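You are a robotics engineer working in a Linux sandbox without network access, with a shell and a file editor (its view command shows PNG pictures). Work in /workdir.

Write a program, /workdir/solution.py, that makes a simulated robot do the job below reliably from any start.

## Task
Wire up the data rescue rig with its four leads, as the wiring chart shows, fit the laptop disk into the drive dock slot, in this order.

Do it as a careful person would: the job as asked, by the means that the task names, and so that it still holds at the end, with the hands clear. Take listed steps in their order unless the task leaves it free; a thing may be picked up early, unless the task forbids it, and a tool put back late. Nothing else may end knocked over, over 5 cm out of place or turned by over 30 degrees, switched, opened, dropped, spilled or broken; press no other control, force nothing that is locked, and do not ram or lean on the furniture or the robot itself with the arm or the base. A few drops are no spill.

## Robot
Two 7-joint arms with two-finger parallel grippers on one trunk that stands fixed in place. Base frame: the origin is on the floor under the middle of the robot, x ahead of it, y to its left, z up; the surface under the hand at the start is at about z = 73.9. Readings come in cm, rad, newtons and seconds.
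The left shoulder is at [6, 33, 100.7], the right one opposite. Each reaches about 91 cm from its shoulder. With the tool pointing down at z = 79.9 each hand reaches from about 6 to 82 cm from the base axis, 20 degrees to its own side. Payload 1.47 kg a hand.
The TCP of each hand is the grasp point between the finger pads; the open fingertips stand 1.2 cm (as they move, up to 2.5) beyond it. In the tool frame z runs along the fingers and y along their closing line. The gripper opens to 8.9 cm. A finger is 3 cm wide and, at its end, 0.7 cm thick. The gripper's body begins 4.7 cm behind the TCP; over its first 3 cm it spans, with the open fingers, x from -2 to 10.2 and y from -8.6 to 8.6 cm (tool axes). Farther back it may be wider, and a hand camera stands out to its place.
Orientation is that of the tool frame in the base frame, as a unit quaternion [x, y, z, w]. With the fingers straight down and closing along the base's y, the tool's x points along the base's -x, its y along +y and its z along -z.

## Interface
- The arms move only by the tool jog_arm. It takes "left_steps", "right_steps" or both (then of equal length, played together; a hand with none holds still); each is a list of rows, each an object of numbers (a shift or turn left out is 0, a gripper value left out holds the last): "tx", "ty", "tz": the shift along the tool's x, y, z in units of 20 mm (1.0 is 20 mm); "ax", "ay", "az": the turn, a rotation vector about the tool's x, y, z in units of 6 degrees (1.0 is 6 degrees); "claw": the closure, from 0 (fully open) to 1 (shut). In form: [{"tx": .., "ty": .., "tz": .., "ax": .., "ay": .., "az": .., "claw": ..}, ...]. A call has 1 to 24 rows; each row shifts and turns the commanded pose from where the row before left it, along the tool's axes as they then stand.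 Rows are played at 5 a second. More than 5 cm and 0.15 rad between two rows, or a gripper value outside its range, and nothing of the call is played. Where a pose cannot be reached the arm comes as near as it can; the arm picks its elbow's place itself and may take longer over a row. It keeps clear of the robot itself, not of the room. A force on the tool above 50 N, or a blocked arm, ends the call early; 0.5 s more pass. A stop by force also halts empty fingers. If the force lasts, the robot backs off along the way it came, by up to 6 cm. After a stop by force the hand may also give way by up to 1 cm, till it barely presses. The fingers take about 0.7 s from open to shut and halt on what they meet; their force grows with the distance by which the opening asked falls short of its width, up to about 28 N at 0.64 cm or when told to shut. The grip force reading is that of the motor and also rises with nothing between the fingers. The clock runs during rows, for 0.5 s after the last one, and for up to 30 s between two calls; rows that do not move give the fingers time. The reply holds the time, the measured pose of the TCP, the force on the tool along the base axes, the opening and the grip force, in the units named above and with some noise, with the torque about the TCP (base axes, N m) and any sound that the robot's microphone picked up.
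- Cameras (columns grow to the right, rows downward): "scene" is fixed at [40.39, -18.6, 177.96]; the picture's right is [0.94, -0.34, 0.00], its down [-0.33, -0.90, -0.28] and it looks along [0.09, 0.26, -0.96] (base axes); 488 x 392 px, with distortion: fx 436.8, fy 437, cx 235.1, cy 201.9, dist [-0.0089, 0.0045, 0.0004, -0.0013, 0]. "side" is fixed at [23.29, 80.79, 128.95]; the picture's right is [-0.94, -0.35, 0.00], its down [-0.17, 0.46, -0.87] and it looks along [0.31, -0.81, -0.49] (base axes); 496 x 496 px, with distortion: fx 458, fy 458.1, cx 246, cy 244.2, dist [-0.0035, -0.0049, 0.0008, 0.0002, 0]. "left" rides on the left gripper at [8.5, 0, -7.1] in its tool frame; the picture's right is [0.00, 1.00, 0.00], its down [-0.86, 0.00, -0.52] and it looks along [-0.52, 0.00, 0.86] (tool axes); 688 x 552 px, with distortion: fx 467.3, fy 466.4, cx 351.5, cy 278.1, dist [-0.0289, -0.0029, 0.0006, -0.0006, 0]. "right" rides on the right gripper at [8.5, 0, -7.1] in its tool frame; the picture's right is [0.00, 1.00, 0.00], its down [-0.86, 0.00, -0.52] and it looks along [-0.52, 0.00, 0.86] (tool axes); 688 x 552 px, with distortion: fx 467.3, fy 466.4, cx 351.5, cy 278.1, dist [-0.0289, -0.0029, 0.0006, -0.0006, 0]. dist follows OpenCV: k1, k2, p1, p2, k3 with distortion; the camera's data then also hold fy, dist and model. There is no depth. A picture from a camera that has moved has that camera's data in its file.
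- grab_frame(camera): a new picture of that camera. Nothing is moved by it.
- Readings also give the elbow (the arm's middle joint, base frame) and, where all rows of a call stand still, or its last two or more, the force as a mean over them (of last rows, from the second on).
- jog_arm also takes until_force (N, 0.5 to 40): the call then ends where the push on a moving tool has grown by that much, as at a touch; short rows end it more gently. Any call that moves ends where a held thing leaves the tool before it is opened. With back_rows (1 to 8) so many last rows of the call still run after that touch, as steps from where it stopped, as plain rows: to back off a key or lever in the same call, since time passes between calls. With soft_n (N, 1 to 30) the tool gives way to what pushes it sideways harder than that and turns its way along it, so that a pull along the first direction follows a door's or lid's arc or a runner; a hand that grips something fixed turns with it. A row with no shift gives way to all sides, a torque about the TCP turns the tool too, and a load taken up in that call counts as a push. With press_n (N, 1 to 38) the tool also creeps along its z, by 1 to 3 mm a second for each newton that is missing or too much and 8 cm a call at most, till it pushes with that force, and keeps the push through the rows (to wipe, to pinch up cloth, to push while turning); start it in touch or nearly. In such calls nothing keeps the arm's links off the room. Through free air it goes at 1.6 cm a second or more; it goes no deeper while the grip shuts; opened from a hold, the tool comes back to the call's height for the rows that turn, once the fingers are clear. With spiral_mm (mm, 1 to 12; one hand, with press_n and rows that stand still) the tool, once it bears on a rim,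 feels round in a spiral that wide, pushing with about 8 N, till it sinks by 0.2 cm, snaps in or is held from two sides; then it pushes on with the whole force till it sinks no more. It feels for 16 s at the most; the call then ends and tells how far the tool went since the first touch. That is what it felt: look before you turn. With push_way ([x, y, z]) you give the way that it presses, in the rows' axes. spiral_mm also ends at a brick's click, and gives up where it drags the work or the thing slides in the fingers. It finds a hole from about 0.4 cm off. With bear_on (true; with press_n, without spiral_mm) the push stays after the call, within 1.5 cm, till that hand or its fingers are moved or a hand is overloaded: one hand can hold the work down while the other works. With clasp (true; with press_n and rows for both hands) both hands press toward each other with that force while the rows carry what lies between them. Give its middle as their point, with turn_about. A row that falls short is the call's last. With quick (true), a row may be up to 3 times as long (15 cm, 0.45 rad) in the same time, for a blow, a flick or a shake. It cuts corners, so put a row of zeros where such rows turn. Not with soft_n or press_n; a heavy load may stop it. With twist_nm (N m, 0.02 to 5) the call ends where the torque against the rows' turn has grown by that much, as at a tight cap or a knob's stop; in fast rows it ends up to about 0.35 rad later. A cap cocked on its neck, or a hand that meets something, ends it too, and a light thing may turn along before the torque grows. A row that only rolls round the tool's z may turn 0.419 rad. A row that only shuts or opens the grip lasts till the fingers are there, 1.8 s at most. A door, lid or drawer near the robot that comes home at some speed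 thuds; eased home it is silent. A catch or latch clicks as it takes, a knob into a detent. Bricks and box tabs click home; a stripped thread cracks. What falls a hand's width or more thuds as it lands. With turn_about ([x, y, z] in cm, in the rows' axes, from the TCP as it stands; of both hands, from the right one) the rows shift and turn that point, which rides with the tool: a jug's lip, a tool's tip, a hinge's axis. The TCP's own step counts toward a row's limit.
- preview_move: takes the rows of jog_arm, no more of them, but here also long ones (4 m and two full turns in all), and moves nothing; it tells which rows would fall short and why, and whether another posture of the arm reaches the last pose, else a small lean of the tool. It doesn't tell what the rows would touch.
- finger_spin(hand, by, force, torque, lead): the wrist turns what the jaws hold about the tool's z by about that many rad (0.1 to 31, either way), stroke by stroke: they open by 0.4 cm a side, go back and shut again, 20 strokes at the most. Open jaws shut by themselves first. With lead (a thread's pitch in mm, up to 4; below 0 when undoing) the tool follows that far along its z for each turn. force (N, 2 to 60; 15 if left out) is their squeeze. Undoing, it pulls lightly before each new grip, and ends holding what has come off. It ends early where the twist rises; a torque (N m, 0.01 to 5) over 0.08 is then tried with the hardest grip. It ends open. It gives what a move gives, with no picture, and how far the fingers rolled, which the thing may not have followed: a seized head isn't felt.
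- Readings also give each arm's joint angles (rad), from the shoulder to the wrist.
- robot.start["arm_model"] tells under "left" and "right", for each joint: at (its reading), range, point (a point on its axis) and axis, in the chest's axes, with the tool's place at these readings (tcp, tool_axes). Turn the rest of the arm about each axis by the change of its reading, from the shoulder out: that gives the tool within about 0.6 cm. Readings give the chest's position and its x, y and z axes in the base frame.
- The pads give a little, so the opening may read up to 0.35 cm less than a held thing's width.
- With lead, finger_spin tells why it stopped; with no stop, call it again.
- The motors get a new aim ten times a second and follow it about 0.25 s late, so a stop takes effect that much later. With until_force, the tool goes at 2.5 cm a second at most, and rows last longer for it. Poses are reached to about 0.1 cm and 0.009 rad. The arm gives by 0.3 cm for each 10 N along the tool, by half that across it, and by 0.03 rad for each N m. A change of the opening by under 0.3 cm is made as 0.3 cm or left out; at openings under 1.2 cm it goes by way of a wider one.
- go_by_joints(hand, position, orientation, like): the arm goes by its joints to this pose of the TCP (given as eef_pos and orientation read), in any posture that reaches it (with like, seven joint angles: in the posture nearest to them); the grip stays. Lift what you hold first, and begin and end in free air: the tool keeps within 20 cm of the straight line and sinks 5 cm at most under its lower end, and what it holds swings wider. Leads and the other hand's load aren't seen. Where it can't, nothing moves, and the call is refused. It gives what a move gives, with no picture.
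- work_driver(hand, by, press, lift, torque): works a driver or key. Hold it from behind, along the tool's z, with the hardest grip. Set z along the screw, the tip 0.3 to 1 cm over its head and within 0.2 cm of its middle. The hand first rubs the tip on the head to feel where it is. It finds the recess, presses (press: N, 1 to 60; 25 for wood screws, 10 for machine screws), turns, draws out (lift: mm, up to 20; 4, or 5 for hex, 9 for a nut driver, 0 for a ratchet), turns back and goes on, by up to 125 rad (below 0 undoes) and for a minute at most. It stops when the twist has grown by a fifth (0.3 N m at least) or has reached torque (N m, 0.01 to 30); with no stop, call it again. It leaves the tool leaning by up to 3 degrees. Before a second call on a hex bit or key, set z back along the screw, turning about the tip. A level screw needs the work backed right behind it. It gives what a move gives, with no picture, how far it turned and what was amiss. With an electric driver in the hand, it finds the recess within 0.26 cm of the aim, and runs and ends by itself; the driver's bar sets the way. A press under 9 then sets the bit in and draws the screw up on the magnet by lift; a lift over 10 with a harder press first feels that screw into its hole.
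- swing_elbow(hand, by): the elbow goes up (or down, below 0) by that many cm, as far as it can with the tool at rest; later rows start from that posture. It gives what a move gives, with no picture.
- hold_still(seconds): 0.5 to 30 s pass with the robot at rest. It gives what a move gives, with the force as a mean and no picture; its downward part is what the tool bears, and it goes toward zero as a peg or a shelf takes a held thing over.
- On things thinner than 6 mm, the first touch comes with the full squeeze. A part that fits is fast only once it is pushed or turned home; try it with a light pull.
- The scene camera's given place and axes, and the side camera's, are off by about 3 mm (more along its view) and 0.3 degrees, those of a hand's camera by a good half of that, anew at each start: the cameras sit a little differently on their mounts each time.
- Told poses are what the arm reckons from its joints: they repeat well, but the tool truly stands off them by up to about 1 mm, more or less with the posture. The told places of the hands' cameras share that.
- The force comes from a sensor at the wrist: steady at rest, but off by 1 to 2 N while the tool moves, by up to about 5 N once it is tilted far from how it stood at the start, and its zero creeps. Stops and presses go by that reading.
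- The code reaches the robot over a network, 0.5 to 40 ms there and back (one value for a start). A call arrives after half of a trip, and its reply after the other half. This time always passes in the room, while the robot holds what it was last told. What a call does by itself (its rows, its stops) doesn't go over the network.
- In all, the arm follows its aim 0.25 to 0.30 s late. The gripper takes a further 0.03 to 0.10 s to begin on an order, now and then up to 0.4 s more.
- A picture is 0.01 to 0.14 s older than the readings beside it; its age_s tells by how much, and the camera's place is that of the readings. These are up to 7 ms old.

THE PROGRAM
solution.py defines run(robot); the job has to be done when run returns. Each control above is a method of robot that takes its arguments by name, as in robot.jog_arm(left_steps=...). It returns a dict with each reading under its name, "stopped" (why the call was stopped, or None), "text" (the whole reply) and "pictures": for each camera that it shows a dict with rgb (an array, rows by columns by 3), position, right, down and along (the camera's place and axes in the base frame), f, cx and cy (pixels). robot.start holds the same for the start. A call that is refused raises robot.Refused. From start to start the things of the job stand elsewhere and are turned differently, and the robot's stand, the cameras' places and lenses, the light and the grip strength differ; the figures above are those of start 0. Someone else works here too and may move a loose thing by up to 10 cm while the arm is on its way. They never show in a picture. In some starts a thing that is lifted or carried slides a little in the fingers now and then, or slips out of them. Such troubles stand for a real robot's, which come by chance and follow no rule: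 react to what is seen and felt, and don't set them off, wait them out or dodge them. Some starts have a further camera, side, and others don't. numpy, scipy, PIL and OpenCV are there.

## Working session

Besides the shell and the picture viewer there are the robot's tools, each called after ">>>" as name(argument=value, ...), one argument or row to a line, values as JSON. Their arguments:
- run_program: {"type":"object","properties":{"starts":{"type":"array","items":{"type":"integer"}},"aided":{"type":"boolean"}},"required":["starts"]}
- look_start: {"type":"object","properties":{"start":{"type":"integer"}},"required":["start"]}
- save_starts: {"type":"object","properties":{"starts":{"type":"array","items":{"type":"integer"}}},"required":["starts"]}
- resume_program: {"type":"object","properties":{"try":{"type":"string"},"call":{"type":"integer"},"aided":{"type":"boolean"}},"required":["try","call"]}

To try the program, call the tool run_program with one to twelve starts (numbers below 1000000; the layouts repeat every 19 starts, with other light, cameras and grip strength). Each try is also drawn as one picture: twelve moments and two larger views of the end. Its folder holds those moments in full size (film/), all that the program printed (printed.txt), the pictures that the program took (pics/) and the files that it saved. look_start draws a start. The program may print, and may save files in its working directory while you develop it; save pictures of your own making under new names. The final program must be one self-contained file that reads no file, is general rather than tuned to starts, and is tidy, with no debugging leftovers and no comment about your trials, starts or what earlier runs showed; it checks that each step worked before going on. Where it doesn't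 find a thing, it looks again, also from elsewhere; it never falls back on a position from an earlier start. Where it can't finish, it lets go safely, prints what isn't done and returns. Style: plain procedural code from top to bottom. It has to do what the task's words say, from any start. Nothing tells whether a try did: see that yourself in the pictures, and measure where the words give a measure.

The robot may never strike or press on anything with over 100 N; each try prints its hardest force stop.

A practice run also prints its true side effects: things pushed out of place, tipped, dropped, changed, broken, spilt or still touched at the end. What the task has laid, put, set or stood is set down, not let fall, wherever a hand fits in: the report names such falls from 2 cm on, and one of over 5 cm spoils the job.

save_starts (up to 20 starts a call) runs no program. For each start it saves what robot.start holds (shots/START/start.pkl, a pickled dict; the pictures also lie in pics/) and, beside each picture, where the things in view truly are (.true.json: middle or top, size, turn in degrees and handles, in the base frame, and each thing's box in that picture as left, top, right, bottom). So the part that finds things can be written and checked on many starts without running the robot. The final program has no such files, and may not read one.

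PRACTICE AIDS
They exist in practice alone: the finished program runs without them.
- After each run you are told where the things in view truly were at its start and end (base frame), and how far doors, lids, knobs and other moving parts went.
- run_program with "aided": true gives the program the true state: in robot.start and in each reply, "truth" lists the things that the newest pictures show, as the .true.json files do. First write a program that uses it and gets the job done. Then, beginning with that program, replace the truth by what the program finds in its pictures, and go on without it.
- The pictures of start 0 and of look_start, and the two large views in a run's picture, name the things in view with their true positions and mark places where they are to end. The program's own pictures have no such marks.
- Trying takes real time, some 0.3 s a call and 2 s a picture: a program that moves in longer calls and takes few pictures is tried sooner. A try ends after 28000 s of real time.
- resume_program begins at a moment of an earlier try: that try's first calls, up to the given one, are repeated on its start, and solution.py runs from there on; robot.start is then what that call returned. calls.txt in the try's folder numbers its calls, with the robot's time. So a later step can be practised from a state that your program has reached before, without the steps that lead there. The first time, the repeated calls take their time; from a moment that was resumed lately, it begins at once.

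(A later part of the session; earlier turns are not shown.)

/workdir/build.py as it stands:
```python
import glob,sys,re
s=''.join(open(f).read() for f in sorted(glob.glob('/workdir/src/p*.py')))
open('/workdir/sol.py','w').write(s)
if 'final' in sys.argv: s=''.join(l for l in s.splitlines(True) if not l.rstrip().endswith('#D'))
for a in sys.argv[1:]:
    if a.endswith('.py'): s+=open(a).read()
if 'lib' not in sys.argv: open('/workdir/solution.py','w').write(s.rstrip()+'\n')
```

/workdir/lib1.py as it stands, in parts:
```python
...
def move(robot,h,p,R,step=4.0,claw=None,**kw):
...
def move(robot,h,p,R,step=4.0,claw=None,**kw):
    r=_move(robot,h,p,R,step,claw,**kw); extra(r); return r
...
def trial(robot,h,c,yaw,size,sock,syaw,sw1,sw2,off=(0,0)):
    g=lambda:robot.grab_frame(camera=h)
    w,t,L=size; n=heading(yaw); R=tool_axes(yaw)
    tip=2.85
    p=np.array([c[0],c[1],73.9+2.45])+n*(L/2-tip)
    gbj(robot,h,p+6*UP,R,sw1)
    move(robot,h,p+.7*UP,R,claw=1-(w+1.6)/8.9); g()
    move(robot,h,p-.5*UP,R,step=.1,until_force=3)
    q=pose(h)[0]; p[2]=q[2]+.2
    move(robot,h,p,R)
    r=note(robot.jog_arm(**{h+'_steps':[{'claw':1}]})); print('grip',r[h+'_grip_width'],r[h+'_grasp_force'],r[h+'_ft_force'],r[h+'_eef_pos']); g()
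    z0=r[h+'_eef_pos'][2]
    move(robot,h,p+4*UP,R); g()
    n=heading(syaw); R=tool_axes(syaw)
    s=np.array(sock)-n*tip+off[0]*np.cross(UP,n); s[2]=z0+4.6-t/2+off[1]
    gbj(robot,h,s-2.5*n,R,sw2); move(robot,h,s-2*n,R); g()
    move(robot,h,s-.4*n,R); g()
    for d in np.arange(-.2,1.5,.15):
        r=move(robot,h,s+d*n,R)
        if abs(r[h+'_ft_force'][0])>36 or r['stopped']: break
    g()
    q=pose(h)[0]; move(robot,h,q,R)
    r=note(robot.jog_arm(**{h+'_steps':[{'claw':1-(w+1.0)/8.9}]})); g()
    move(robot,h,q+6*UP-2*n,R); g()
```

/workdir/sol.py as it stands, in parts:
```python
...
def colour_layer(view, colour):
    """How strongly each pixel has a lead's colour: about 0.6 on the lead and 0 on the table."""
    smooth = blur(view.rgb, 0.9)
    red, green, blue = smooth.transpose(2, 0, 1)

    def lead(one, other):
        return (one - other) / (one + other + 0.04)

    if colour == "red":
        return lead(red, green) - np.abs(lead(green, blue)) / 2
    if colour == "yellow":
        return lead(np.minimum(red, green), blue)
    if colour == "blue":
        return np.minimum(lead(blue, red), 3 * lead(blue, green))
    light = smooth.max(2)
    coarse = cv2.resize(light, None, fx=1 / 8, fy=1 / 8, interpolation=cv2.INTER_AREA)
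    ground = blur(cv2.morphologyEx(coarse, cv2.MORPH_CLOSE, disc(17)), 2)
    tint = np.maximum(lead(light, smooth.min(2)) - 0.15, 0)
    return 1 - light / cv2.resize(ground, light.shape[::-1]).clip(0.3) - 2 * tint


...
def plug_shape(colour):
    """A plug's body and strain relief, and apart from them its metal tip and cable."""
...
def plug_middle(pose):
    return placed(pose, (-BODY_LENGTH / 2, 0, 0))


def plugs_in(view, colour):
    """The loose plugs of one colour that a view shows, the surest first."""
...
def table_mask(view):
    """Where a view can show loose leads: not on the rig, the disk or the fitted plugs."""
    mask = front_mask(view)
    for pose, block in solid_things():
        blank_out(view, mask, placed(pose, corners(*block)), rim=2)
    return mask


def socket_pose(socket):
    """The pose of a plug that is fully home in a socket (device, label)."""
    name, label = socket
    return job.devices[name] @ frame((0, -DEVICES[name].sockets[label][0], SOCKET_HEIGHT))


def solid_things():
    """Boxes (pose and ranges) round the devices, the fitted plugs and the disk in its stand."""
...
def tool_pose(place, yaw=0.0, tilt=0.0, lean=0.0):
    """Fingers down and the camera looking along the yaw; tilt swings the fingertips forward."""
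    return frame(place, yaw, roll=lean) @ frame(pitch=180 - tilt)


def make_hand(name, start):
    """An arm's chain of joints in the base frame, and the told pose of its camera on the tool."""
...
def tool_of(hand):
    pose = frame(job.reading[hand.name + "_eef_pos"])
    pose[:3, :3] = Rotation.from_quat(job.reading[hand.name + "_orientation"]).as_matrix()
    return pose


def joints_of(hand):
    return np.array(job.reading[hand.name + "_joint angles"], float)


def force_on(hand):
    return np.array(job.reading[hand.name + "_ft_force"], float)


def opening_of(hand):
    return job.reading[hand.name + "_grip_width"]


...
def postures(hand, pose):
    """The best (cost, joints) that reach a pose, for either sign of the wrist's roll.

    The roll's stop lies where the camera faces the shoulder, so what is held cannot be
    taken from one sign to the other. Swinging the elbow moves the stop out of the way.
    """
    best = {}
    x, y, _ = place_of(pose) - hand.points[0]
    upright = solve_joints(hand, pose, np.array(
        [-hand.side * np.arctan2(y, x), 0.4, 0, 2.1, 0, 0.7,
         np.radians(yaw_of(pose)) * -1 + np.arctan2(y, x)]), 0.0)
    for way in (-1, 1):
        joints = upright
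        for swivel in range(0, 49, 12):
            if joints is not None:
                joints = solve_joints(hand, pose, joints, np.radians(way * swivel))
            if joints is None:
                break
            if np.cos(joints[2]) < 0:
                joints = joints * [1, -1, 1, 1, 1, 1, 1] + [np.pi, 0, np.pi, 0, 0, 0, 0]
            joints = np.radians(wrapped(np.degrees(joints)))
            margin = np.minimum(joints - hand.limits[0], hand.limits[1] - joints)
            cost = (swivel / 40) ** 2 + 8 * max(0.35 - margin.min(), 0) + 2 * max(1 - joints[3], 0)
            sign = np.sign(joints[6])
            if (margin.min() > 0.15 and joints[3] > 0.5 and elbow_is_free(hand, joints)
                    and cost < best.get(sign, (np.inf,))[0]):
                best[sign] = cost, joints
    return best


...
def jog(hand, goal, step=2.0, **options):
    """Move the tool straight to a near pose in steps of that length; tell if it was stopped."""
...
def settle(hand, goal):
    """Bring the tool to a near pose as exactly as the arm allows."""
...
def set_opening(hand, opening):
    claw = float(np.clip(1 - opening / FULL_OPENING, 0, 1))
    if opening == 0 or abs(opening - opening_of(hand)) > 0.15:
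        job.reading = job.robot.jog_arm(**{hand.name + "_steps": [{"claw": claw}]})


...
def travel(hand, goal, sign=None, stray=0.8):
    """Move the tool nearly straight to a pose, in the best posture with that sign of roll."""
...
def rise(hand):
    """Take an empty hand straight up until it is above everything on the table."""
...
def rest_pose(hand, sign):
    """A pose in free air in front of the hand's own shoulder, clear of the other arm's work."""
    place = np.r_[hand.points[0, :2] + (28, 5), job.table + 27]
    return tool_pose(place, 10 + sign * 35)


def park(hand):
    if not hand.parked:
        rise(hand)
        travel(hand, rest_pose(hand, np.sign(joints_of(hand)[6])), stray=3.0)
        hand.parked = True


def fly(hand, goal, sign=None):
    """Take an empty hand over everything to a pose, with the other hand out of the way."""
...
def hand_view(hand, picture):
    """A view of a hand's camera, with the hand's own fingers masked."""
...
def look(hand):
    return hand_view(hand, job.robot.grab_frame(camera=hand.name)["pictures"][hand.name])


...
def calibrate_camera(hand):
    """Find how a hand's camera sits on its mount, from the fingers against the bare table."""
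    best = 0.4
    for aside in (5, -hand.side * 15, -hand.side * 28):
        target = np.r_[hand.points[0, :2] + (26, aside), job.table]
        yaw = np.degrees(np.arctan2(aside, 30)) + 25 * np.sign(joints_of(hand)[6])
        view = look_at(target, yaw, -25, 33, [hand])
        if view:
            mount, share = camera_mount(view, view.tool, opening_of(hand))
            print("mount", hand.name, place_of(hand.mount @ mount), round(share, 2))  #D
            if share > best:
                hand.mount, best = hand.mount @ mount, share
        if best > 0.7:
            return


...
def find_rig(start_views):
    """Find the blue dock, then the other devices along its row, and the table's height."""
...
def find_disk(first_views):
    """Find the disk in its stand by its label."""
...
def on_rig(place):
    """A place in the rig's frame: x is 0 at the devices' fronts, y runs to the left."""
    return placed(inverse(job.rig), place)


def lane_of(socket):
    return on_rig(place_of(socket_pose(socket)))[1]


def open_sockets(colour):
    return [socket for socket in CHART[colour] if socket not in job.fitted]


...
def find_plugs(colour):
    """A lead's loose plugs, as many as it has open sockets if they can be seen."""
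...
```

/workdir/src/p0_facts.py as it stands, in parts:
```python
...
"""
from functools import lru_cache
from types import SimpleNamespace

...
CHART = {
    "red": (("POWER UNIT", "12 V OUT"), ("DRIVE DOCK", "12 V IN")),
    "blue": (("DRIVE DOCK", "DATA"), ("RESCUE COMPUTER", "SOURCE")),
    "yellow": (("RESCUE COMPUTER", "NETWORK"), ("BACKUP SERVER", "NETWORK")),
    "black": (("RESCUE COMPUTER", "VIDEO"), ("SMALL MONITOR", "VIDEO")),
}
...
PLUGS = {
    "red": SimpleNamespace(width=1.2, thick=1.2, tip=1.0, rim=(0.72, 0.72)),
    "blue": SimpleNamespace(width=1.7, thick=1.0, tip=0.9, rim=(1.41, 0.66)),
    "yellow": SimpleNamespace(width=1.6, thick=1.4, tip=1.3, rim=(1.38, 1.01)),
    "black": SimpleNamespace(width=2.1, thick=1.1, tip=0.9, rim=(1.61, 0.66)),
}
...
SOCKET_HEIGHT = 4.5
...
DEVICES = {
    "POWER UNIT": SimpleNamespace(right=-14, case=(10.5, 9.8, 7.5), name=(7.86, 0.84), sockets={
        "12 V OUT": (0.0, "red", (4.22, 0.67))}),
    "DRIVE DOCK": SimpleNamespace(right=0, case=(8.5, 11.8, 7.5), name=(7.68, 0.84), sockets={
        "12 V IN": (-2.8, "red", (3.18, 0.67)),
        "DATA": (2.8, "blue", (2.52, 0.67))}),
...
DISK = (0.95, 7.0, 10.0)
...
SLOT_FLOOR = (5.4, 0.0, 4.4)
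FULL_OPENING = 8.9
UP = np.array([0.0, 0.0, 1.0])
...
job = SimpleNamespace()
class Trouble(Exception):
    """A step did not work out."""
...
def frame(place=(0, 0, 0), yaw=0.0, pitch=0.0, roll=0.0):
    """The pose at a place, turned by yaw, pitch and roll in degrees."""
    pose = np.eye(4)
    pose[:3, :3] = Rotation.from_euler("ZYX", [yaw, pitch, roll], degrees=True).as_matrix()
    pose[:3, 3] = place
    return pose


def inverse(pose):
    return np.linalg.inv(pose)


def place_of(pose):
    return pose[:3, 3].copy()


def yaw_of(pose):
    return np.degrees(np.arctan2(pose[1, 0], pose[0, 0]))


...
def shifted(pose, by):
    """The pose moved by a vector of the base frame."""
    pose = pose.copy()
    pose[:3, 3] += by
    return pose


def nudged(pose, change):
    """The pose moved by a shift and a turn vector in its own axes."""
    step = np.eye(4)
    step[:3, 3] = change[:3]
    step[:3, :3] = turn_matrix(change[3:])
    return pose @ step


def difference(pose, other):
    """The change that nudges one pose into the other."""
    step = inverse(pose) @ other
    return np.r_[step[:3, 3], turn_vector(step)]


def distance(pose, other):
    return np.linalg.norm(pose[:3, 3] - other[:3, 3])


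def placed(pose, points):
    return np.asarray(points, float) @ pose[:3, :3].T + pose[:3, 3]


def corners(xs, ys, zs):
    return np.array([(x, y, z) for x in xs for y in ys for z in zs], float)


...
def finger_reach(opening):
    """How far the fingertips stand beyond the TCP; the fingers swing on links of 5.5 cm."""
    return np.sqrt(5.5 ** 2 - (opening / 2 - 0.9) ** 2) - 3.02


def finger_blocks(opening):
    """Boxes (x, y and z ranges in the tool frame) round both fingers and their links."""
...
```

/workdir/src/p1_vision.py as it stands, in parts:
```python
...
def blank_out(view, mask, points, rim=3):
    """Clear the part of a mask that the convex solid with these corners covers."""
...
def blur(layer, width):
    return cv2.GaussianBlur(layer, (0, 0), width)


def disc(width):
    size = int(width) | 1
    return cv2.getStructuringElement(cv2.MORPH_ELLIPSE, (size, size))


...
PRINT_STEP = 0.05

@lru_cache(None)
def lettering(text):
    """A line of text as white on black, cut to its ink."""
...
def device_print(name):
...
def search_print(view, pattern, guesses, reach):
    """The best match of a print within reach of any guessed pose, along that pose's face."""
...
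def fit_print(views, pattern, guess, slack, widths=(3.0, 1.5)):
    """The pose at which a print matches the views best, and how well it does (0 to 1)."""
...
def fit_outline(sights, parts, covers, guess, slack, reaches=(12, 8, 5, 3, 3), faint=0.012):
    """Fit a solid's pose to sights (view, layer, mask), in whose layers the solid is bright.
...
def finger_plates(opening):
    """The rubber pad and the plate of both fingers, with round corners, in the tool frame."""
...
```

```bash
cd /workdir && sed -i 's/return tool_pose(place, 10 + sign \* 35)/return tool_pose(place, 10 - sign * 35)/; s/joints\[3\] > 0.5 and/joints[3] > 0.35 and/; s/np.radians(yaw_of(pose)) \* -1 + np.arctan2(y, x)/np.arctan2(y, x) - np.radians(yaw_of(pose))/' src/p3_arms.py && sed -i 's/30)) + 25 \* np.sign/30)) - 25 * np.sign/' src/p4_survey.py && cat > src/p5_plan.py <<'E'
# ----------------------------------------------------------------------------------------
# Planning
# ----------------------------------------------------------------------------------------

HOVER = 6.0
LANE_WIDTH = 3.3


def solid_points():
    """Points over the tops of the things that a hand must not touch."""
    points = []
    for pose, (xs, ys, zs) in solid_things():
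        grid = [np.linspace(*ends, int((ends[1] - ends[0]) / 0.6) + 2) for ends in (xs, ys)]
        points.append(placed(pose, corners(*grid, zs[1:])))
    return np.vstack(points)


def lead_points(view, plug, colours=CHART):
    """Points of the leads that a view shows, other than one plug; fitted cables hang in the air."""
    mask = table_mask(view)
    for solid in sum(plug_shape(plug.colour), []):
        blank_out(view, mask, placed(plug.pose, solid), rim=6)
    eye, points = place_of(view.pose), []
    for colour in colours:
        rows, columns = np.nonzero((colour_layer(view, colour) * mask)[::3, ::3] > 0.4)
        rays = np.c_[3 * columns, 3 * rows, np.ones(len(rows))] @ inverse(view.lens).T
        rays = rays @ view.pose[:3, :3].T
        rays /= rays[:, 2:]
        spots = eye + rays * (job.table + 0.4 - eye[2])
        if open_sockets(colour):
            points.append(spots)
        if len(open_sockets(colour)) < 2:
            for _ in range(4):
                height = np.interp(on_rig(spots)[:, 0], (-17, -6), (0.4, SOCKET_HEIGHT))
                spots = eye + rays * (job.table + height - eye[2])[:, None]
            points.append(spots)
    return np.vstack(points)


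def hand_blocks(opening):
    """Boxes round the fingers, the gripper's body and its camera, and what the fingers hold."""
    return finger_blocks(opening) + [
        ((-1.6, 1.6), (-opening / 2, opening / 2), (0, finger_reach(opening))),
        ((-3.7, 3.7), (-4.5, 4.5), (-12, -4.3)), ((0, 10.4), (-2.8, 2.8), (-12, -4.6)),
        ((-5.8, 11.5), (-4.5, 4.5), (-12, -8.0))]


def gaps(tool, blocks, points):
    """How far each near point stays from a hand that comes in along its fingers."""
    near = points[np.linalg.norm(points - place_of(tool), axis=1) < 20]
    local, gap = placed(inverse(tool), near), np.full(len(near) + 1, 9.0)
    for block in blocks:
        low, high = np.sort(block, axis=1).T
        low[2] = -np.inf
        outside = np.maximum(np.maximum(low - local, local - high), 0)
        gap[1:] = np.minimum(gap[1:], np.linalg.norm(outside, axis=1))
    return gap


def grasp_pose(pose, opening, back, tilt, turn=0, lean=0):
    """The tool's pose with the fingertips just off the table, so far behind a plug's shoulder."""
    tool = tool_pose((0, 0, 0), yaw_of(pose) + turn, tilt, lean)
    lowest = min(placed(tool, plate)[:, 2].min() for plate in finger_plates(opening))
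    grip = placed(tool, (0, 0, finger_reach(opening) - 0.4))
    return shifted(tool, np.r_[(placed(pose, (-back, 0, 0)) - grip)[:2], job.table + 0.15 - lowest])


def grasps(plug, clutter):
    """Ways to take hold of a plug, the best first. Only a square one will do for plugging in."""
    solids, width, found = solid_points(), PLUGS[plug.colour].width, []
    solids = solids[np.linalg.norm(solids - place_of(plug.pose), axis=1) < 22]
    for back, tilt, turn, lean, spare in product((2.0, 2.5, 1.2, 3.2, 0.2, 4.9, 6.2),
                                                 (0, 10, 22, 35, -10, -22), (0, 180),
                                                 (0, 18, -18), (1.5, 0.7)):
        square = back in (2.0, 2.5) and tilt in (0, 10) and not turn and not lean
        cost = (abs(back - 2) * 0.5 + abs(tilt) / 20 + turn / 90 + abs(lean) / 10
                + 0.3 * (spare < 1) + 4 * (not square))
        tool = grasp_pose(plug.pose, width + spare, back, tilt, turn, lean)
        blocks = hand_blocks(width + spare)
        room = gaps(tool, blocks, solids).min()
        if room > 0.15:
            caught = np.count_nonzero(gaps(tool, blocks, clutter) < 0.1)
            found.append(SimpleNamespace(
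                tool=tool, opening=width + spare, square=square and caught < 6,
                style=(back, tilt, turn, lean, spare, caught, round(room, 1)),  #D
                cost=cost + 2 * max(0.8 - room, 0) + min(caught, 6) * 1.2 + caught / 50))
    return sorted(found, key=lambda grasp: grasp.cost)


def arm_for(poses, hands=None):
    """The (cost, hand, sign of roll) that reaches all these tool poses best, or None."""
    choices = []
    for hand in hands or job.hands.values():
        costs = {sign: 0.7 * hand.parked + 0.5 * (sign != np.sign(joints_of(hand)[6]))
                 for sign in (-1, 1)}
        for pose in poses:
            options = postures(hand, pose) if costs else {}
            costs = {sign: costs[sign] + options[sign][0] for sign in costs if sign in options}
        choices += [(cost, hand, sign) for sign, cost in costs.items()]
    return min(choices, key=lambda choice: choice[0], default=None)


def plan_grasp(plug, clutter, home, spot):
    """The best grasp and arm that take a plug home or, failing that, to a free spot."""
    best = None
    for grasp in grasps(plug, clutter)[:120]:
        if best and grasp.cost > best.cost:
            break
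        for goal, detour in ((home if grasp.square else None, 0), (spot, 6 * grasp.square)):
            arm = goal is not None and arm_for([grasp.tool, grasp.tool @ frame((0, 0, -HOVER)),
                                                goal @ inverse(plug.pose) @ grasp.tool])
            if arm:
                grasp.cost += arm[0] + detour * (home is not None)
                grasp.hand, grasp.sign, grasp.square = arm[1], arm[2], goal is home
                best = grasp if not best or grasp.cost < best.cost else best
                break
    if not best:
        raise Trouble("no hand can get at a %s plug" % plug.colour)
    return best


def free_spot(plug, view, banned):
    """A pose near a plug's own where it would lie clear of everything, and out of a banned band."""
    others = [colour for colour in CHART if colour != plug.colour]
    things = np.vstack([solid_points(), lead_points(view, plug, others)])
    now, best = on_rig(place_of(plug.pose)), None
    mates = [on_rig(place_of(mate.pose)) for mate in plug.mates]
    for ahead, aside in product((-6, -8, -10, -13, -16), now[1] + np.arange(-18, 19)):
        spot = job.rig @ frame((ahead, aside, PLUGS[plug.colour].thick / 2))
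        room = gaps(grasp_pose(spot, 3.4, 2.0, 0), hand_blocks(3.4), things).min()
        lane = min([abs(lane_of(socket) - aside) for socket in job.fitted] + [9])
        cost = (np.hypot(ahead - now[0], aside - now[1]) / 3 + abs(ahead + 8) / 4
                + 8 * max(1.3 - room, 0) + 3 * max(5 - lane, 0)
                + 30 * (banned[0] - 1 < aside < banned[1] + 1)
                + sum(3 * max(4.5 - (aside - y) * np.sign(now[1] - y), 0) for _, y, _ in mates))
        if not best or cost < best[0]:
            best = cost, spot
    return best[1]


def next_move(loose, failures):
    """The next plug to move, its socket (None to clear it away), and the band it has to leave.

    A fitted cable hangs over the table in front of its sockets, so what lies there goes first.
    """
    moves = []
    for colour, plugs in loose.items():
        sockets = sorted(open_sockets(colour), key=lambda socket: -lane_of(socket))
        low, high = sorted(lane_of(socket) for socket in CHART[colour])
        inner = [socket for pair in CHART.values() for socket in pair if low < lane_of(socket) < high]
        for plug, socket in zip(plugs, sockets):
            lane, now = lane_of(socket), on_rig(place_of(plug.pose))[1]
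            band = (lane, lane) if len(sockets) == 2 else (low, high)
            band = band[0] - LANE_WIDTH, band[1] + LANE_WIDTH
            in_the_way = [other for others in loose.values() for other in others
                          if other is not plug and on_rig(plug_middle(other.pose))[0] > -24
                          and band[0] < on_rig(plug_middle(other.pose))[1] < band[1]]
            passed = [one for one in inner
                      if len(sockets) == 1 or (lane_of(one) - lane) * (lane_of(one) - now) < 0]
            outward = (lane - now) * (1 if lane == high else -1)
            cost = (sum(0.5 if other.colour == colour else 2 for other in in_the_way)
                    + sum(0.3 if one in job.fitted else 5 for one in passed)
                    + 0.1 * list(CHART).index(colour) - 0.002 * outward + failures[colour] // 2)
            moves.append((cost, plug, socket, band,
                          [other for other in in_the_way if other.colour != colour]))
    if not moves:
        raise Trouble("no loose plug was found")
    _, plug, socket, band, in_the_way = min(moves, key=lambda move: move[0])
    for other in in_the_way:
        if job.shifts[other.colour] < 3:
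            return other, None, band
    return plug, socket, (np.inf, np.inf)


E
cat > src/p6_leads.py <<'E'
# ----------------------------------------------------------------------------------------
# Wiring
# ----------------------------------------------------------------------------------------

def look_again(hand, plug):
    """The plug as the hand's camera now shows it, and whether it lies flat on the table."""
    view = look(hand)
    near = [one for one in plugs_in(view, plug.colour) if distance(one.pose, plug.pose) < 2.5]
    if not near:
        raise Trouble("a %s plug is no longer where it was" % plug.colour)
    again = min(near, key=lambda one: distance(one.pose, plug.pose))
    again.mates = plug.mates
    free = fit_outline([again.sight], *plug_shape(plug.colour), again.pose,
                       [0.5, 0.5, 0.5, 0.3, 0.2, 0.2], reaches=(9, 6, 4, 3))
    print("  again", difference(plug.pose, again.pose)[[0, 1, 5]] * [1, 1, 57], round(float(again.sureness), 2), "free", difference(again.pose, free[0]) * [1, 1, 1, 57, 57, 57], round(free[1], 2))  #D
    return again


def pick_plug(plug, socket, banned):
    """Take hold of a plug. Gives the grasp, with a free spot to put the plug down on."""
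    home = socket_pose(socket) if socket else None
    spot = free_spot(plug, plug.sight[0], banned)
    grasp = plan_grasp(plug, lead_points(plug.sight[0], plug), home, spot)
    for _ in range(2):
        hand, hover = grasp.hand, grasp.tool @ frame((0, 0, -HOVER))
        rise(hand)
        set_opening(hand, grasp.opening)
        fly(hand, hover, grasp.sign)
        plug = look_again(hand, plug)
        grasp = plan_grasp(plug, lead_points(plug.sight[0], plug), home, spot)
        change = difference(hover, grasp.tool @ frame((0, 0, -HOVER)))
        if (grasp.hand is hand and grasp.sign == np.sign(joints_of(hand)[6])
                and np.abs(change * [1, 1, 1, 8, 8, 8]).max() < 1):
            break
    else:
        hand = grasp.hand
        fly(hand, grasp.tool @ frame((0, 0, -HOVER)), grasp.sign)
    print("  grasp", hand.name, grasp.sign, grasp.style, grasp.square, round(grasp.cost, 1))  #D
    job.views = []
    set_opening(hand, grasp.opening)
    if jog(hand, grasp.tool @ frame((0, 0, -1.7)), step=0.5, until_force=5):
        raise Trouble("the hand met something above a %s plug" % plug.colour)
    if distance(look_again(hand, plug).pose, plug.pose) > 0.5:
        raise Trouble("a %s plug moved under the hand" % plug.colour)
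    if not jog(hand, grasp.tool @ frame((0, 0, -0.3)), step=0.2, until_force=4):
        jog(hand, grasp.tool @ frame((0, 0, 0.6)), step=0.1, until_force=3)
    above = tool_of(hand)[2, 3] + 0.15 - grasp.tool[2, 3]
    if above > 0.7:
        raise Trouble("the fingers came down on something at a %s plug" % plug.colour)
    jog(hand, shifted(grasp.tool, UP * above))
    set_opening(hand, 0)
    excess = opening_of(hand) - PLUGS[plug.colour].width
    print("  gripped above %.2f excess %.2f" % (above, excess), job.reading[hand.name + "_grasp_force"])  #D
    if opening_of(hand) < 0.2:
        raise Trouble("the fingers missed a %s plug" % plug.colour)
    hold = inverse(shifted(grasp.tool, place_of(tool_of(hand)) - place_of(grasp.tool))) @ plug.pose
    hold[1, 3] = (inverse(grasp.tool) @ plug.pose)[1, 3]
    hand.load = SimpleNamespace(colour=plug.colour, hold=hold, width=opening_of(hand), spot=spot)
    hand.load.seen = held_plug(hand, look(hand))
    return hand, grasp.square and abs(excess) < 0.13


def held_plug(hand, view):
    """The pose in the tool frame at which a view shows the held plug."""
    load = hand.load
    parts, covers = plug_shape(load.colour)
    sight = view, colour_layer(view, load.colour), np.ones_like(view.open)
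    pose, share = fit_outline([sight], parts, covers, view.tool @ load.hold,
                              [0.5, 0.05, 0.5, 0, 0.2, 0.02], reaches=(16, 10, 6, 4, 3))
    seen = inverse(view.tool) @ pose
    print("  held", difference(load.hold, seen) * [1, 1, 1, 57, 57, 57], round(share, 2), opening_of(hand))  #D
    return seen


def check_grip(hand):
    if opening_of(hand) < hand.load.width - 0.3:
        print("  lost", opening_of(hand), job.reading["text"][-200:])  #D
        raise Trouble("something slipped in the %s hand" % hand.name)


def carry(hand, goal, lift):
    """Carry the held plug to a pose, at least so high above the table and clear of everything."""
    start, end, solids = hand.aim, goal @ inverse(hand.load.hold), solid_points()
    body = placed(hand.load.hold, np.vstack(sum(plug_shape(hand.load.colour), [])))
    blocks = hand_blocks(opening_of(hand)) + [np.transpose([body.min(0), body.max(0)])]
    for height in np.arange(lift, 14, 1.0):
        up, over = (shifted(pose, UP * (job.table + height - (pose @ hand.load.hold)[2, 3]))
                    for pose in (start, end))
        rooms = [gaps(nudged(up, difference(up, over) * part), blocks, solids).min()
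                 for part in np.linspace(0, 1, int(distance(up, over)) + 5)]
        if min(rooms) > min(0.8, 0.9 * rooms[0], 0.9 * rooms[-1]):
            break
    if height > lift: print("  carry at", height)  #D
    jog(hand, up, step=1.5)
    check_grip(hand)
    travel(hand, over, stray=0.5)
    check_grip(hand)


def put_down(hand):
    """Lower what the hand holds until it rests on something, and let go of it."""
    lowest = min(placed(hand.aim, plate)[:, 2].min() for plate in finger_plates(opening_of(hand)))
    drop = lowest - job.table
    if drop < 0.8 or not jog(hand, shifted(hand.aim, UP * (0.7 - drop)), step=0.4, until_force=4):
        jog(hand, shifted(hand.aim, -UP * (min(drop, 0.7) - 0.15)), step=0.15, until_force=3)
    let_go(hand)


def let_go(hand):
    """Open the fingers a little and draw the hand back along them."""
    set_opening(hand, min(max(opening_of(hand), 1.2) + 0.9, FULL_OPENING))
    hand.load = None
    jog(hand, hand.aim @ frame((0, 0, -4)), step=1.5)


def push_plug(hand, home, way):
    """Push the held plug from just outside its socket; tell how it ended."""
    tip = PLUGS[hand.load.colour].tip
    settle(hand, shifted(home, -way * (tip + 0.4)))
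    at_rest, step, first_touch = force_on(hand), 0.6 * way, None
    for _ in range(16):
        stopped = jog(hand, shifted(hand.aim, step), step=0.2)
        load = force_on(hand) - at_rest
        push, lack = -load @ way, (place_of(home) - place_of(tool_of(hand))) @ way
        print("%.2f:%.0f" % (lack, push), end=" ")  #D
        if "snap" in job.reading["text"]:
            jog(hand, shifted(hand.aim, 0.15 * way))
            print("snap", load)  #D
            return "home"
        if push > 2 and first_touch is None:
            first_touch = lack, push
        if first_touch and push > first_touch[1] + 9 and lack > first_touch[0] - 0.08:
            print("blocked", load)  #D
            return "blocked"
        if stopped or push > 39 or lack < -0.3:
            break
        step = (0.3 if push < 28 else 0.15) * way + 0.04 * (load + push * way)
    print("unsure", load)  #D
    return "unsure"


def plug_in(hand, socket):
    """Carry the held plug to its socket and push it home."""
    load, name = hand.load, socket[0]
    tip = PLUGS[load.colour].tip
    carry(hand, socket_pose(socket) @ frame((-tip - 5, 0, 0)), 5.4)
    held_plug(hand, look(hand))
    travel(hand, socket_pose(socket) @ frame((-tip - 1.3, 0, 0)) @ inverse(load.hold))
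    check_grip(hand)
    view = look(hand)
    held_plug(hand, view)
    device, score = fit_print([view], socket_print(socket), job.devices[name],
                              [0.3, 0.3, 0, 0, 0, 0], widths=(2.0, 1.0))
    print("  socket", difference(job.devices[name], device)[:2], round(score, 2))  #D
    goal = device @ inverse(job.devices[name]) @ socket_pose(socket)
    way = goal[:3, 0]
    for aside, up in ((0, 0), (0, 0.16), (0, -0.16), (0.14, 0), (-0.14, 0), (0, 0.33), (0, -0.33)):
        home = goal @ frame((0, aside, up)) @ inverse(load.hold)
        outcome = push_plug(hand, home, way)
        if outcome != "blocked":
            break
        jog(hand, shifted(home, -way * (tip + 0.4)), step=0.5)
    else:
        raise Trouble("the %s plug did not go into %s" % (load.colour, " ".join(socket)))
    jog(hand, shifted(hand.aim, place_of(tool_of(hand)) - place_of(hand.aim)), step=0.5)
    let_go(hand)
    job.fitted[socket] = load.colour


def lay_aside(hand):
    """Put the held plug down on its free spot, or else right where the hand is."""
    job.shifts[hand.load.colour] += 1
    try:
        hand.load.width = opening_of(hand)
        carry(hand, hand.load.spot, max(2.2, (hand.aim @ hand.load.hold)[2, 3] - job.table))
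    except Trouble as trouble:
        print("Note:", trouble)
    put_down(hand)


def wire_up():
    """Fit all the leads as the chart shows."""
    loose, failures = {}, Counter()
    for _ in range(40):
        for colour in CHART:
            if open_sockets(colour) and not loose.get(colour):
                loose[colour] = find_plugs(colour)
        if not loose or sum(failures.values()) > 6:
            return
        plug, socket, banned = next_move(loose, failures)
        plug.mates = [other for other in loose.pop(plug.colour) if other is not plug]
        print(round(job.reading["clock"]), "MOVE", plug.colour, socket)  #D
        try:
            hand, square = pick_plug(plug, socket, banned)
            if square:
                plug_in(hand, socket)
        except Trouble as trouble:
            print("Note:", trouble)
            failures[plug.colour] += 1
            job.views = []
        for hand in job.hands.values():
            if hand.load:
                lay_aside(hand)


E
cat > src/p7_disk.py <<'E'
# ----------------------------------------------------------------------------------------
# The disk
# ----------------------------------------------------------------------------------------

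def held_disk(hand, hold):
    """The disk's pose in the tool frame, from its label; the pads keep it square and central."""
    view = look(hand)
    pose, score = fit_print([view], disk_print(), view.tool @ hold, [1, 0.3, 1, 0.05, 0.3, 0.05])
    change = difference(view.tool @ hold, pose)
    print("  held disk", change * [1, 1, 1, 57, 57, 57], round(score, 2))  #D
    return nudged(hold, change * [1, 0, 1, 0, 1, 0])


def dock_disk():
    slot = job.devices["DRIVE DOCK"] @ frame(SLOT_FLOOR)
    grip = tool_pose((0, 0, DISK[2] - 1.3), 0, 20)
    _, hand, sign = arm_for([job.disk @ grip, slot @ grip])
    rise(hand)
    set_opening(hand, FULL_OPENING)
    fly(hand, job.disk @ grip @ frame((0, 0, -7)), sign)
    view = look(hand)
    pose = search_print(view, disk_print(), [job.disk], 2.0)[1]
    pose, score = fit_print([view], disk_print(), pose, [1, 1, 1, 0, 0, 0.2])
    print("  disk again", difference(job.disk, pose) * [1, 1, 1, 57, 57, 57], round(score, 2))  #D
    if score < 0.55:
        raise Trouble("the disk is no longer where it was")
    jog(hand, pose @ grip, step=0.5, until_force=4)
    set_opening(hand, 0)
    hold = held_disk(hand, inverse(grip))
    over = shifted(slot @ inverse(hold), 4.3 * UP)
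    jog(hand, shifted(hand.aim, UP * (over[2, 3] - hand.aim[2, 3])), step=1.5)
    held_disk(hand, hold)
    travel(hand, over, stray=0.5)
    hold = held_disk(hand, hold)
    home = slot @ inverse(hold)
    settle(hand, shifted(home, 4.0 * UP))
    jog(hand, shifted(home, -0.6 * UP), step=0.25, until_force=5)
    print("  disk down", place_of(tool_of(hand)) - place_of(home), force_on(hand))  #D
    jog(hand, shifted(hand.aim, -0.6 * UP), step=0.25)
    print("  disk down", place_of(tool_of(hand)) - place_of(home), force_on(hand), job.reading["text"][-30:])  #D
    jog(hand, shifted(hand.aim, place_of(tool_of(hand)) - place_of(hand.aim)), step=0.5)
    set_opening(hand, FULL_OPENING)
    let_go(hand)


def run(robot):
    np.set_printoptions(precision=2, suppress=True, linewidth=200)  #D
    vars(job).update(robot=robot, reading=robot.start, table=74.0, devices={}, fitted={},
                     stand=None, disk=None, views=[], shifts=Counter())
    job.hands = {name: make_hand(name, robot.start) for name in ("right", "left")}
    try:
        for hand in job.hands.values():
            calibrate_camera(hand)
        start_views = [hand_view(job.hands[name], robot.start["pictures"][name])
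                       for name in ("left", "right")]
        find_rig(start_views)
        find_disk(start_views[:1])
        wire_up()
        dock_disk()
    except Trouble as trouble:
        print("Not done:", trouble)
    for hand in job.hands.values():
        park(hand)
E
python - <<'E'
s=open('/workdir/src/p0_facts.py').read()
s=s.replace("from functools import lru_cache\n","from collections import Counter\nfrom functools import lru_cache\nfrom itertools import product\n")
open('/workdir/src/p0_facts.py','w').write(s)
s=open('/workdir/src/p1_vision.py').read()
s=s.replace('''@lru_cache(None)
def disk_print''','''def socket_print(socket):
    """The part of a device's print right round one socket (device, label)."""
    name, label = socket
    whole = device_print(name)
    depth, left, top = whole.corner
    row = round((top - SOCKET_HEIGHT - 1.0) / PRINT_STEP)
    column = round((left + DEVICES[name].sockets[label][0] - 1.4) / PRINT_STEP)
    return SimpleNamespace(sheet=whole.sheet[row:row + 40, column:column + 56],
                           corner=(depth, left - column * PRINT_STEP, top - row * PRINT_STEP))


@lru_cache(None)
def disk_print''')
open('/workdir/src/p1_vision.py','w').write(s)
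s=open('/workdir/src/p2_find.py').read()
s=s.replace('''    ground = blur(cv2.morphologyEx(coarse, cv2.MORPH_CLOSE, disc(17)), 2)
''','''    plug_wide = 3.4 * view.lens[0, 0] / (view.pose[2, 3] - job.table + 3) / 8
    ground = blur(cv2.morphologyEx(coarse, cv2.MORPH_CLOSE, disc(plug_wide + 2)), 1.5)
''')
open('/workdir/src/p2_find.py','w').write(s)
E
cat > mock.py <<'E'
# crude offline robot: kinematics only, pictures are the start's; catches coding errors
import sol,pickle,numpy as np,time,dev
from sol import *
np.set_printoptions(precision=2, suppress=True, linewidth=200)
d=pickle.load(open('shots/0/start.pkl','rb')); R=pickle.load(open('v/R.pkl','rb'))
for i in (0,7,9,18):
    d=pickle.load(open(f'shots/{i}/start.pkl','rb'))
    vars(job).update(reading=d,fitted={},views=[],shifts=Counter()); job.table,job.devices,job.disk=R[i]; job.stand=job.disk; job.rig=job.devices['DRIVE DOCK']
    job.hands={n:make_hand(n,d) for n in ('right','left')}
    job.views=[hand_view(h,d['pictures'][n]) for n,h in job.hands.items()]
    loose={c:find_plugs(c) for c in CHART}
    p,s,b=next_move(loose,Counter()); print(p.colour,s,b)
    for c in CHART:
        for p,s in zip(loose[c],sorted(CHART[c],key=lambda s:-lane_of(s))):
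            t=time.time(); p.mates=[o for o in loose[c] if o is not p]; spot=free_spot(p,p.sight[0],b); g=plan_grasp(p,lead_points(p.sight[0],p),socket_pose(s),spot)
            print('  ',c,on_rig(place_of(spot)),g.hand.name,g.sign,g.style,g.square,round(g.cost,1),round(time.time()-t,1))
E
python build.py && python mock.py 2>&1 | sed 's/np.float64//g; s/np.int64//g; s/array//g'
```

```text
 found red [(([-11.74,   5.29]), 25, 1.58), (([-13.81,   9.89]), 26, 1.55)]
 found blue [(([ -9.19, -14.29]), 19, 1.68), (([ -7.54, -19.08]), 20, 1.59)]
 found yellow [(([ -7.33, -31.56]), -23, 1.57), (([ -4.04, -27.31]), -27, 1.45)]
 found black [(([-13.41, -48.59]), 9, 1.99), (([-14.95, -38.63]), 10, 1.98)]
red ('POWER UNIT', '12 V OUT') (inf, inf)
   red [-10.     9.89   0.6 ] left -1 (2.0, 0, 0, 0, 1.5, (0), (1.8)) True 0.8 0.9
   red [-10.     5.29   0.6 ] left -1 (2.0, 0, 0, 0, 1.5, (0), (5.5)) True 0.4 0.7
   blue [ -8.   -14.29   0.5 ] left -1 (2.0, 0, 0, 0, 1.5, (0), (4.9)) True 0.1 0.6
   blue [ -8.   -20.08   0.5 ] left -1 (2.0, 0, 0, 0, 1.5, (0), (3.5)) True 0.1 0.6
   yellow [ -6.   -26.31   0.7 ] right -1 (2.5, 0, 0, 0, 1.5, (0), (0.8)) True 0.2 0.7
   yellow [ -8.   -32.56   0.7 ] right -1 (2.0, 0, 0, 0, 1.5, (0), (3.2)) True 0.1 0.7
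   black [-13.   -38.63   0.55] left -1 (2.0, 0, 0, 0, 1.5, (0), (9.0)) True 0.0 0.6
   black [-13.   -48.59   0.55] right -1 (2.0, 0, 0, 0, 1.5, (0), (9.0)) True 1.7 1.0
 found red [(([-18.2 ,  -1.89]), 1, 1.75), (([-17.57,   3.1 ]), 1, 1.72)]
 found blue [(([-5.2 ,  2.86]), 22, 1.67), (([-3.7 , -1.92]), 21, 1.66)]
 found yellow [(([ -6.46, -23.63]), 30, 1.51), (([ -4.15, -28.08]), 30, 1.48)]
 found black [(([-12.48, -45.96]), 28, 1.82), (([-16.3, -36.7]), 28, 1.66)]
red ('POWER UNIT', '12 V OUT') (inf, inf)
   red [-16.    3.1   0.6] left -1 (2.0, 0, 0, 0, 1.5, (0), (9.0)) True 0.3 1.1
   red [-10.    -4.89   0.6 ] left -1 (2.5, 10, 0, 0, 0.7, (0), (9.0)) True 1.0 1.1
   blue [-6.    2.86  0.5 ] left -1 (2.0, 0, 0, 0, 1.5, (0), (2.3)) True 0.0 0.7
   blue [-6.   -2.92  0.5 ] left -1 (2.0, 0, 0, 0, 1.5, (0), (0.9)) True 0.4 0.8
   yellow [ -8.   -22.63   0.7 ] right 1 (2.0, 10, 0, 0, 1.5, (0), (4.1)) True 2.9 1.1
   yellow [ -6.   -29.08   0.7 ] right 1 (2.0, 10, 0, 0, 1.5, (0), (2.0)) True 1.7 1.0
   black [-16.   -36.7    0.55] right 1 (2.0, 10, 0, 0, 1.5, (0), (9.0)) True 3.6 1.1
   black [-10.   -45.96   0.55] right 1 (2.0, 0, 0, 0, 1.5, (0), (7.9)) True 0.9 0.9
 found red [(([-7.04, 13.49]), -18, 1.74), (([-8.15,  8.55]), -19, 1.73)]
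 found blue [(([-7.11, -2.4 ]), -37, 1.43), (([-9.71, -6.59]), -36, 1.4)]
 found yellow [(([ -3.58, -29.59]), 28, 1.75), (([ -6.18, -25.05]), 26, 1.66)]
 found black [(([ -7.91, -47.07]), -29, 1.96), (([ -3.96, -38.7 ]), -27, 1.91)]
red ('DRIVE DOCK', '12 V IN') (inf, inf)
   red [-8.   23.49  0.6 ] left 1 (2.0, -10, 0, 0, 1.5, (0), (1.4)) False 5.5 1.0
   red [-8.    8.55  0.6 ] left 1 (2.0, 0, 0, 0, 1.5, (0), (0.4)) True 2.9 0.8
   blue [-8.  -1.4  0.5] right -1 (2.0, 0, 0, 0, 1.5, (0), (3.3)) True 0.0 0.6
   blue [-8.   -7.59  0.5 ] right -1 (2.0, 0, 0, 0, 1.5, (0), (5.2)) True 0.0 0.6
   yellow [ -6.   -25.05   0.7 ] left -1 (2.0, 0, 0, 0, 1.5, (0), (2.4)) True 0.0 0.7
   yellow [ -6.   -29.59   0.7 ] left -1 (2.0, 10, 0, 0, 1.5, (0), (1.5)) True 0.5 0.8
   black [ -6.   -38.7    0.55] right -1 (2.0, 10, 0, 0, 1.5, (0), (1.5)) True 0.5 0.6
   black [ -8.   -47.07   0.55] right -1 (2.0, 0, 0, 0, 1.5, (0), (2.6)) True 0.4 0.7
 found red [(([-3.75, 14.94]), -20, 1.53), (([-5.19, 10.14]), -20, 1.47)]
 found blue [(([-5.96, -9.73]), -10, 1.84), (([-5.6 , -4.71]), -10, 1.83)]
 found yellow [(([ -7.01, -21.64]), -1, 1.83), (([ -7.48, -16.6 ]), 0, 1.8)]
 found black [(([-18.02, -41.52]), -17, 1.94), (([-16.35, -31.59]), -16, 1.92)]
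red ('DRIVE DOCK', '12 V IN') (inf, inf)
   red [-8.   27.94  0.6 ] left -1 (1.2, -10, 180, 0, 1.5, (0), (0.8)) False 6.9 0.6
   red [-6.   10.14  0.6 ] left -1 (2.0, 10, 0, 0, 1.5, (0), (0.2)) True 3.2 1.0
   blue [-6.   -4.71  0.5 ] right -1 (2.0, 0, 0, 0, 1.5, (0), (3.3)) True 0.0 0.7
   blue [-8.   -9.73  0.5 ] right -1 (2.0, 0, 0, 0, 1.5, (0), (3.3)) True 0.0 0.7
   yellow [ -8.  -16.6   0.7] right -1 (2.0, 0, 0, 0, 1.5, (0), (4.1)) True 0.1 0.7
   yellow [ -8.   -22.64   0.7 ] right -1 (2.0, 0, 0, 0, 1.5, (0), (3.7)) True 0.3 0.8
   black [-16.   -31.59   0.55] right -1 (2.0, 0, 0, 0, 1.5, (0), (9.0)) True 0.0 0.6
   black [-16.   -41.52   0.55] right -1 (2.0, 10, 0, 0, 1.5, (0), (9.0)) True 1.5 1.0
```

```bash
cd /workdir && python - <<'E'
s=open('/workdir/src/p5_plan.py').read()
s=s.replace("def grasps(plug, clutter):","def grasps(plug, clutter, home):")
s=s.replace("    solids = solids[np.linalg.norm(solids - place_of(plug.pose), axis=1) < 22]\n","    near = solids[np.linalg.norm(solids - place_of(plug.pose), axis=1) < 22]\n")
i=s.index("        square = back in"); j=s.index("        if room > 0.15")
s=s[:i]+'''        tool = grasp_pose(plug.pose, width + spare, back, tilt, turn, lean)
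        blocks = hand_blocks(width + spare)
        square = back in (2.0, 2.5) and abs(tilt) <= 10 and not turn and not lean
        if square and home is not None:
            square = gaps(home @ inverse(plug.pose) @ tool, hand_blocks(width), solids).min() > 0.1
        cost = (abs(back - 2) * 0.5 + abs(tilt) / 12 + turn / 90 + abs(lean) / 10
                + 0.3 * (spare < 1) + 4 * (not square))
        room = gaps(tool, blocks, near).min()
'''+s[j:]
s=s.replace("grasps(plug, clutter)[:120]","grasps(plug, clutter, home)[:120]")
open('/workdir/src/p5_plan.py','w').write(s)
E
python build.py && python mock.py 2>&1 | sed 's/np.float64//g; s/np.int64//g; s/array//g' | grep "   red"
```

```text
   red [-10.     9.89   0.6 ] left -1 (2.0, 0, 0, 0, 1.5, (0), (1.8)) True 0.8 0.6
   red [-10.     5.29   0.6 ] left -1 (2.0, 0, 0, 0, 1.5, (0), (5.5)) True 0.4 0.6
   red [-16.    3.1   0.6] left -1 (2.0, 0, 0, 0, 1.5, (0), (9.0)) True 0.3 0.9
   red [-10.    -4.89   0.6 ] left -1 (2.5, 10, 0, 0, 0.7, (0), (9.0)) True 1.4 0.9
   red [-8.   23.49  0.6 ] left 1 (2.0, -10, 0, 0, 1.5, (0), (1.4)) False 5.8 0.8
   red [-8.    8.55  0.6 ] left 1 (2.0, 0, 0, 0, 1.5, (0), (0.4)) True 2.9 0.7
   red [-8.   27.94  0.6 ] left -1 (1.2, -10, 180, 0, 1.5, (0), (0.8)) False 7.2 0.5
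   red [-6.   10.14  0.6 ] left -1 (2.0, 10, 0, 0, 1.5, (0), (0.2)) True 3.5 0.8
```

>>> run_program(
  starts=[1],
)

```text
start 1: the program crashed; ended at 3 s after 2 calls; force stops 0; side effects: none; picture: runs/007_start1/film.png
truly, at the start (base frame, cm): red power lead middle [35.7, 11.8, 74.2]; red power plug middle [46.6, 11.6, 74.4], turned -104.0 degrees; red power plug middle [45.3, 6.7, 74.4], turned -104.0 degrees; blue data lead middle [42.4, 3.0, 74.1]; blue data plug middle [52.3, -1.7, 74.3], turned -128.0 degrees; blue data plug middle [49.2, -5.6, 74.3], turned -128.0 degrees; yellow network lead middle [32.5, -26.4, 74.1]; yellow network plug middle [43.4, -24.2, 74.5], turned -92.0 degrees; yellow network plug middle [43.2, -29.2, 74.5], turned -92.0 degrees; black video lead middle [28.9, -44.8, 74.0]; black video plug middle [39.0, -34.9, 74.3], turned -66.0 degrees; black video plug middle [43.0, -44.1, 74.3], turned -66.0 degrees; laptop disk middle [55.6, 27.5, 79.5], turned -26.0 degrees; drive dock slot top [64.3, 1.3, 78.2], turned -92.0 degrees; drive stand middle [55.6, 27.5, 75.2], turned -26.0 degrees
truly, at the end (base frame, cm): red power lead middle [35.7, 11.8, 74.2]; red power plug middle [46.6, 11.6, 74.4], turned -104.0 degrees; red power plug middle [45.3, 6.7, 74.4], turned -104.0 degrees; blue data lead middle [42.4, 3.0, 74.1]; blue data plug middle [52.3, -1.7, 74.3], turned -128.0 degrees; blue data plug middle [49.2, -5.6, 74.3], turned -128.0 degrees; yellow network lead middle [32.5, -26.4, 74.1]; yellow network plug middle [43.4, -24.2, 74.5], turned -92.0 degrees; yellow network plug middle [43.2, -29.2, 74.5], turned -92.0 degrees; black video lead middle [28.9, -44.8, 74.0]; black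 video plug middle [39.0, -34.9, 74.3], turned -66.0 degrees; black video plug middle [43.0, -44.1, 74.3], turned -66.0 degrees; laptop disk middle [55.6, 27.5, 79.5], turned -26.0 degrees; drive dock slot top [64.3, 1.3, 78.2], turned -92.0 degrees; return label middle [46.8, 46.6, 81.3], turned -92.0 degrees; label feeder middle [51.9, 46.4, 77.5], turned -92.0 degrees
Not done: a pose is out of the right arm's reach
Traceback (most recent call last):
  File "solution.py", line 1517, in run
    park(hand)
    ~~~~^^^^^^
  File "solution.py", line 894, in park
    travel(hand, rest_pose(hand, np.sign(joints_of(hand)[6])), stray=3.0)
    ~~~~~~^^^^^^^^^^^^^^^^^^^^^^^^^^^^^^^^^^^^^^^^^^^^^^^^^^^^^^^^^^^^^^^
  File "solution.py", line 857, in travel
    raise Trouble("a pose is out of the %s arm's reach" % hand.name)
<run_path>.Trouble: a pose is out of the right arm's reach
```

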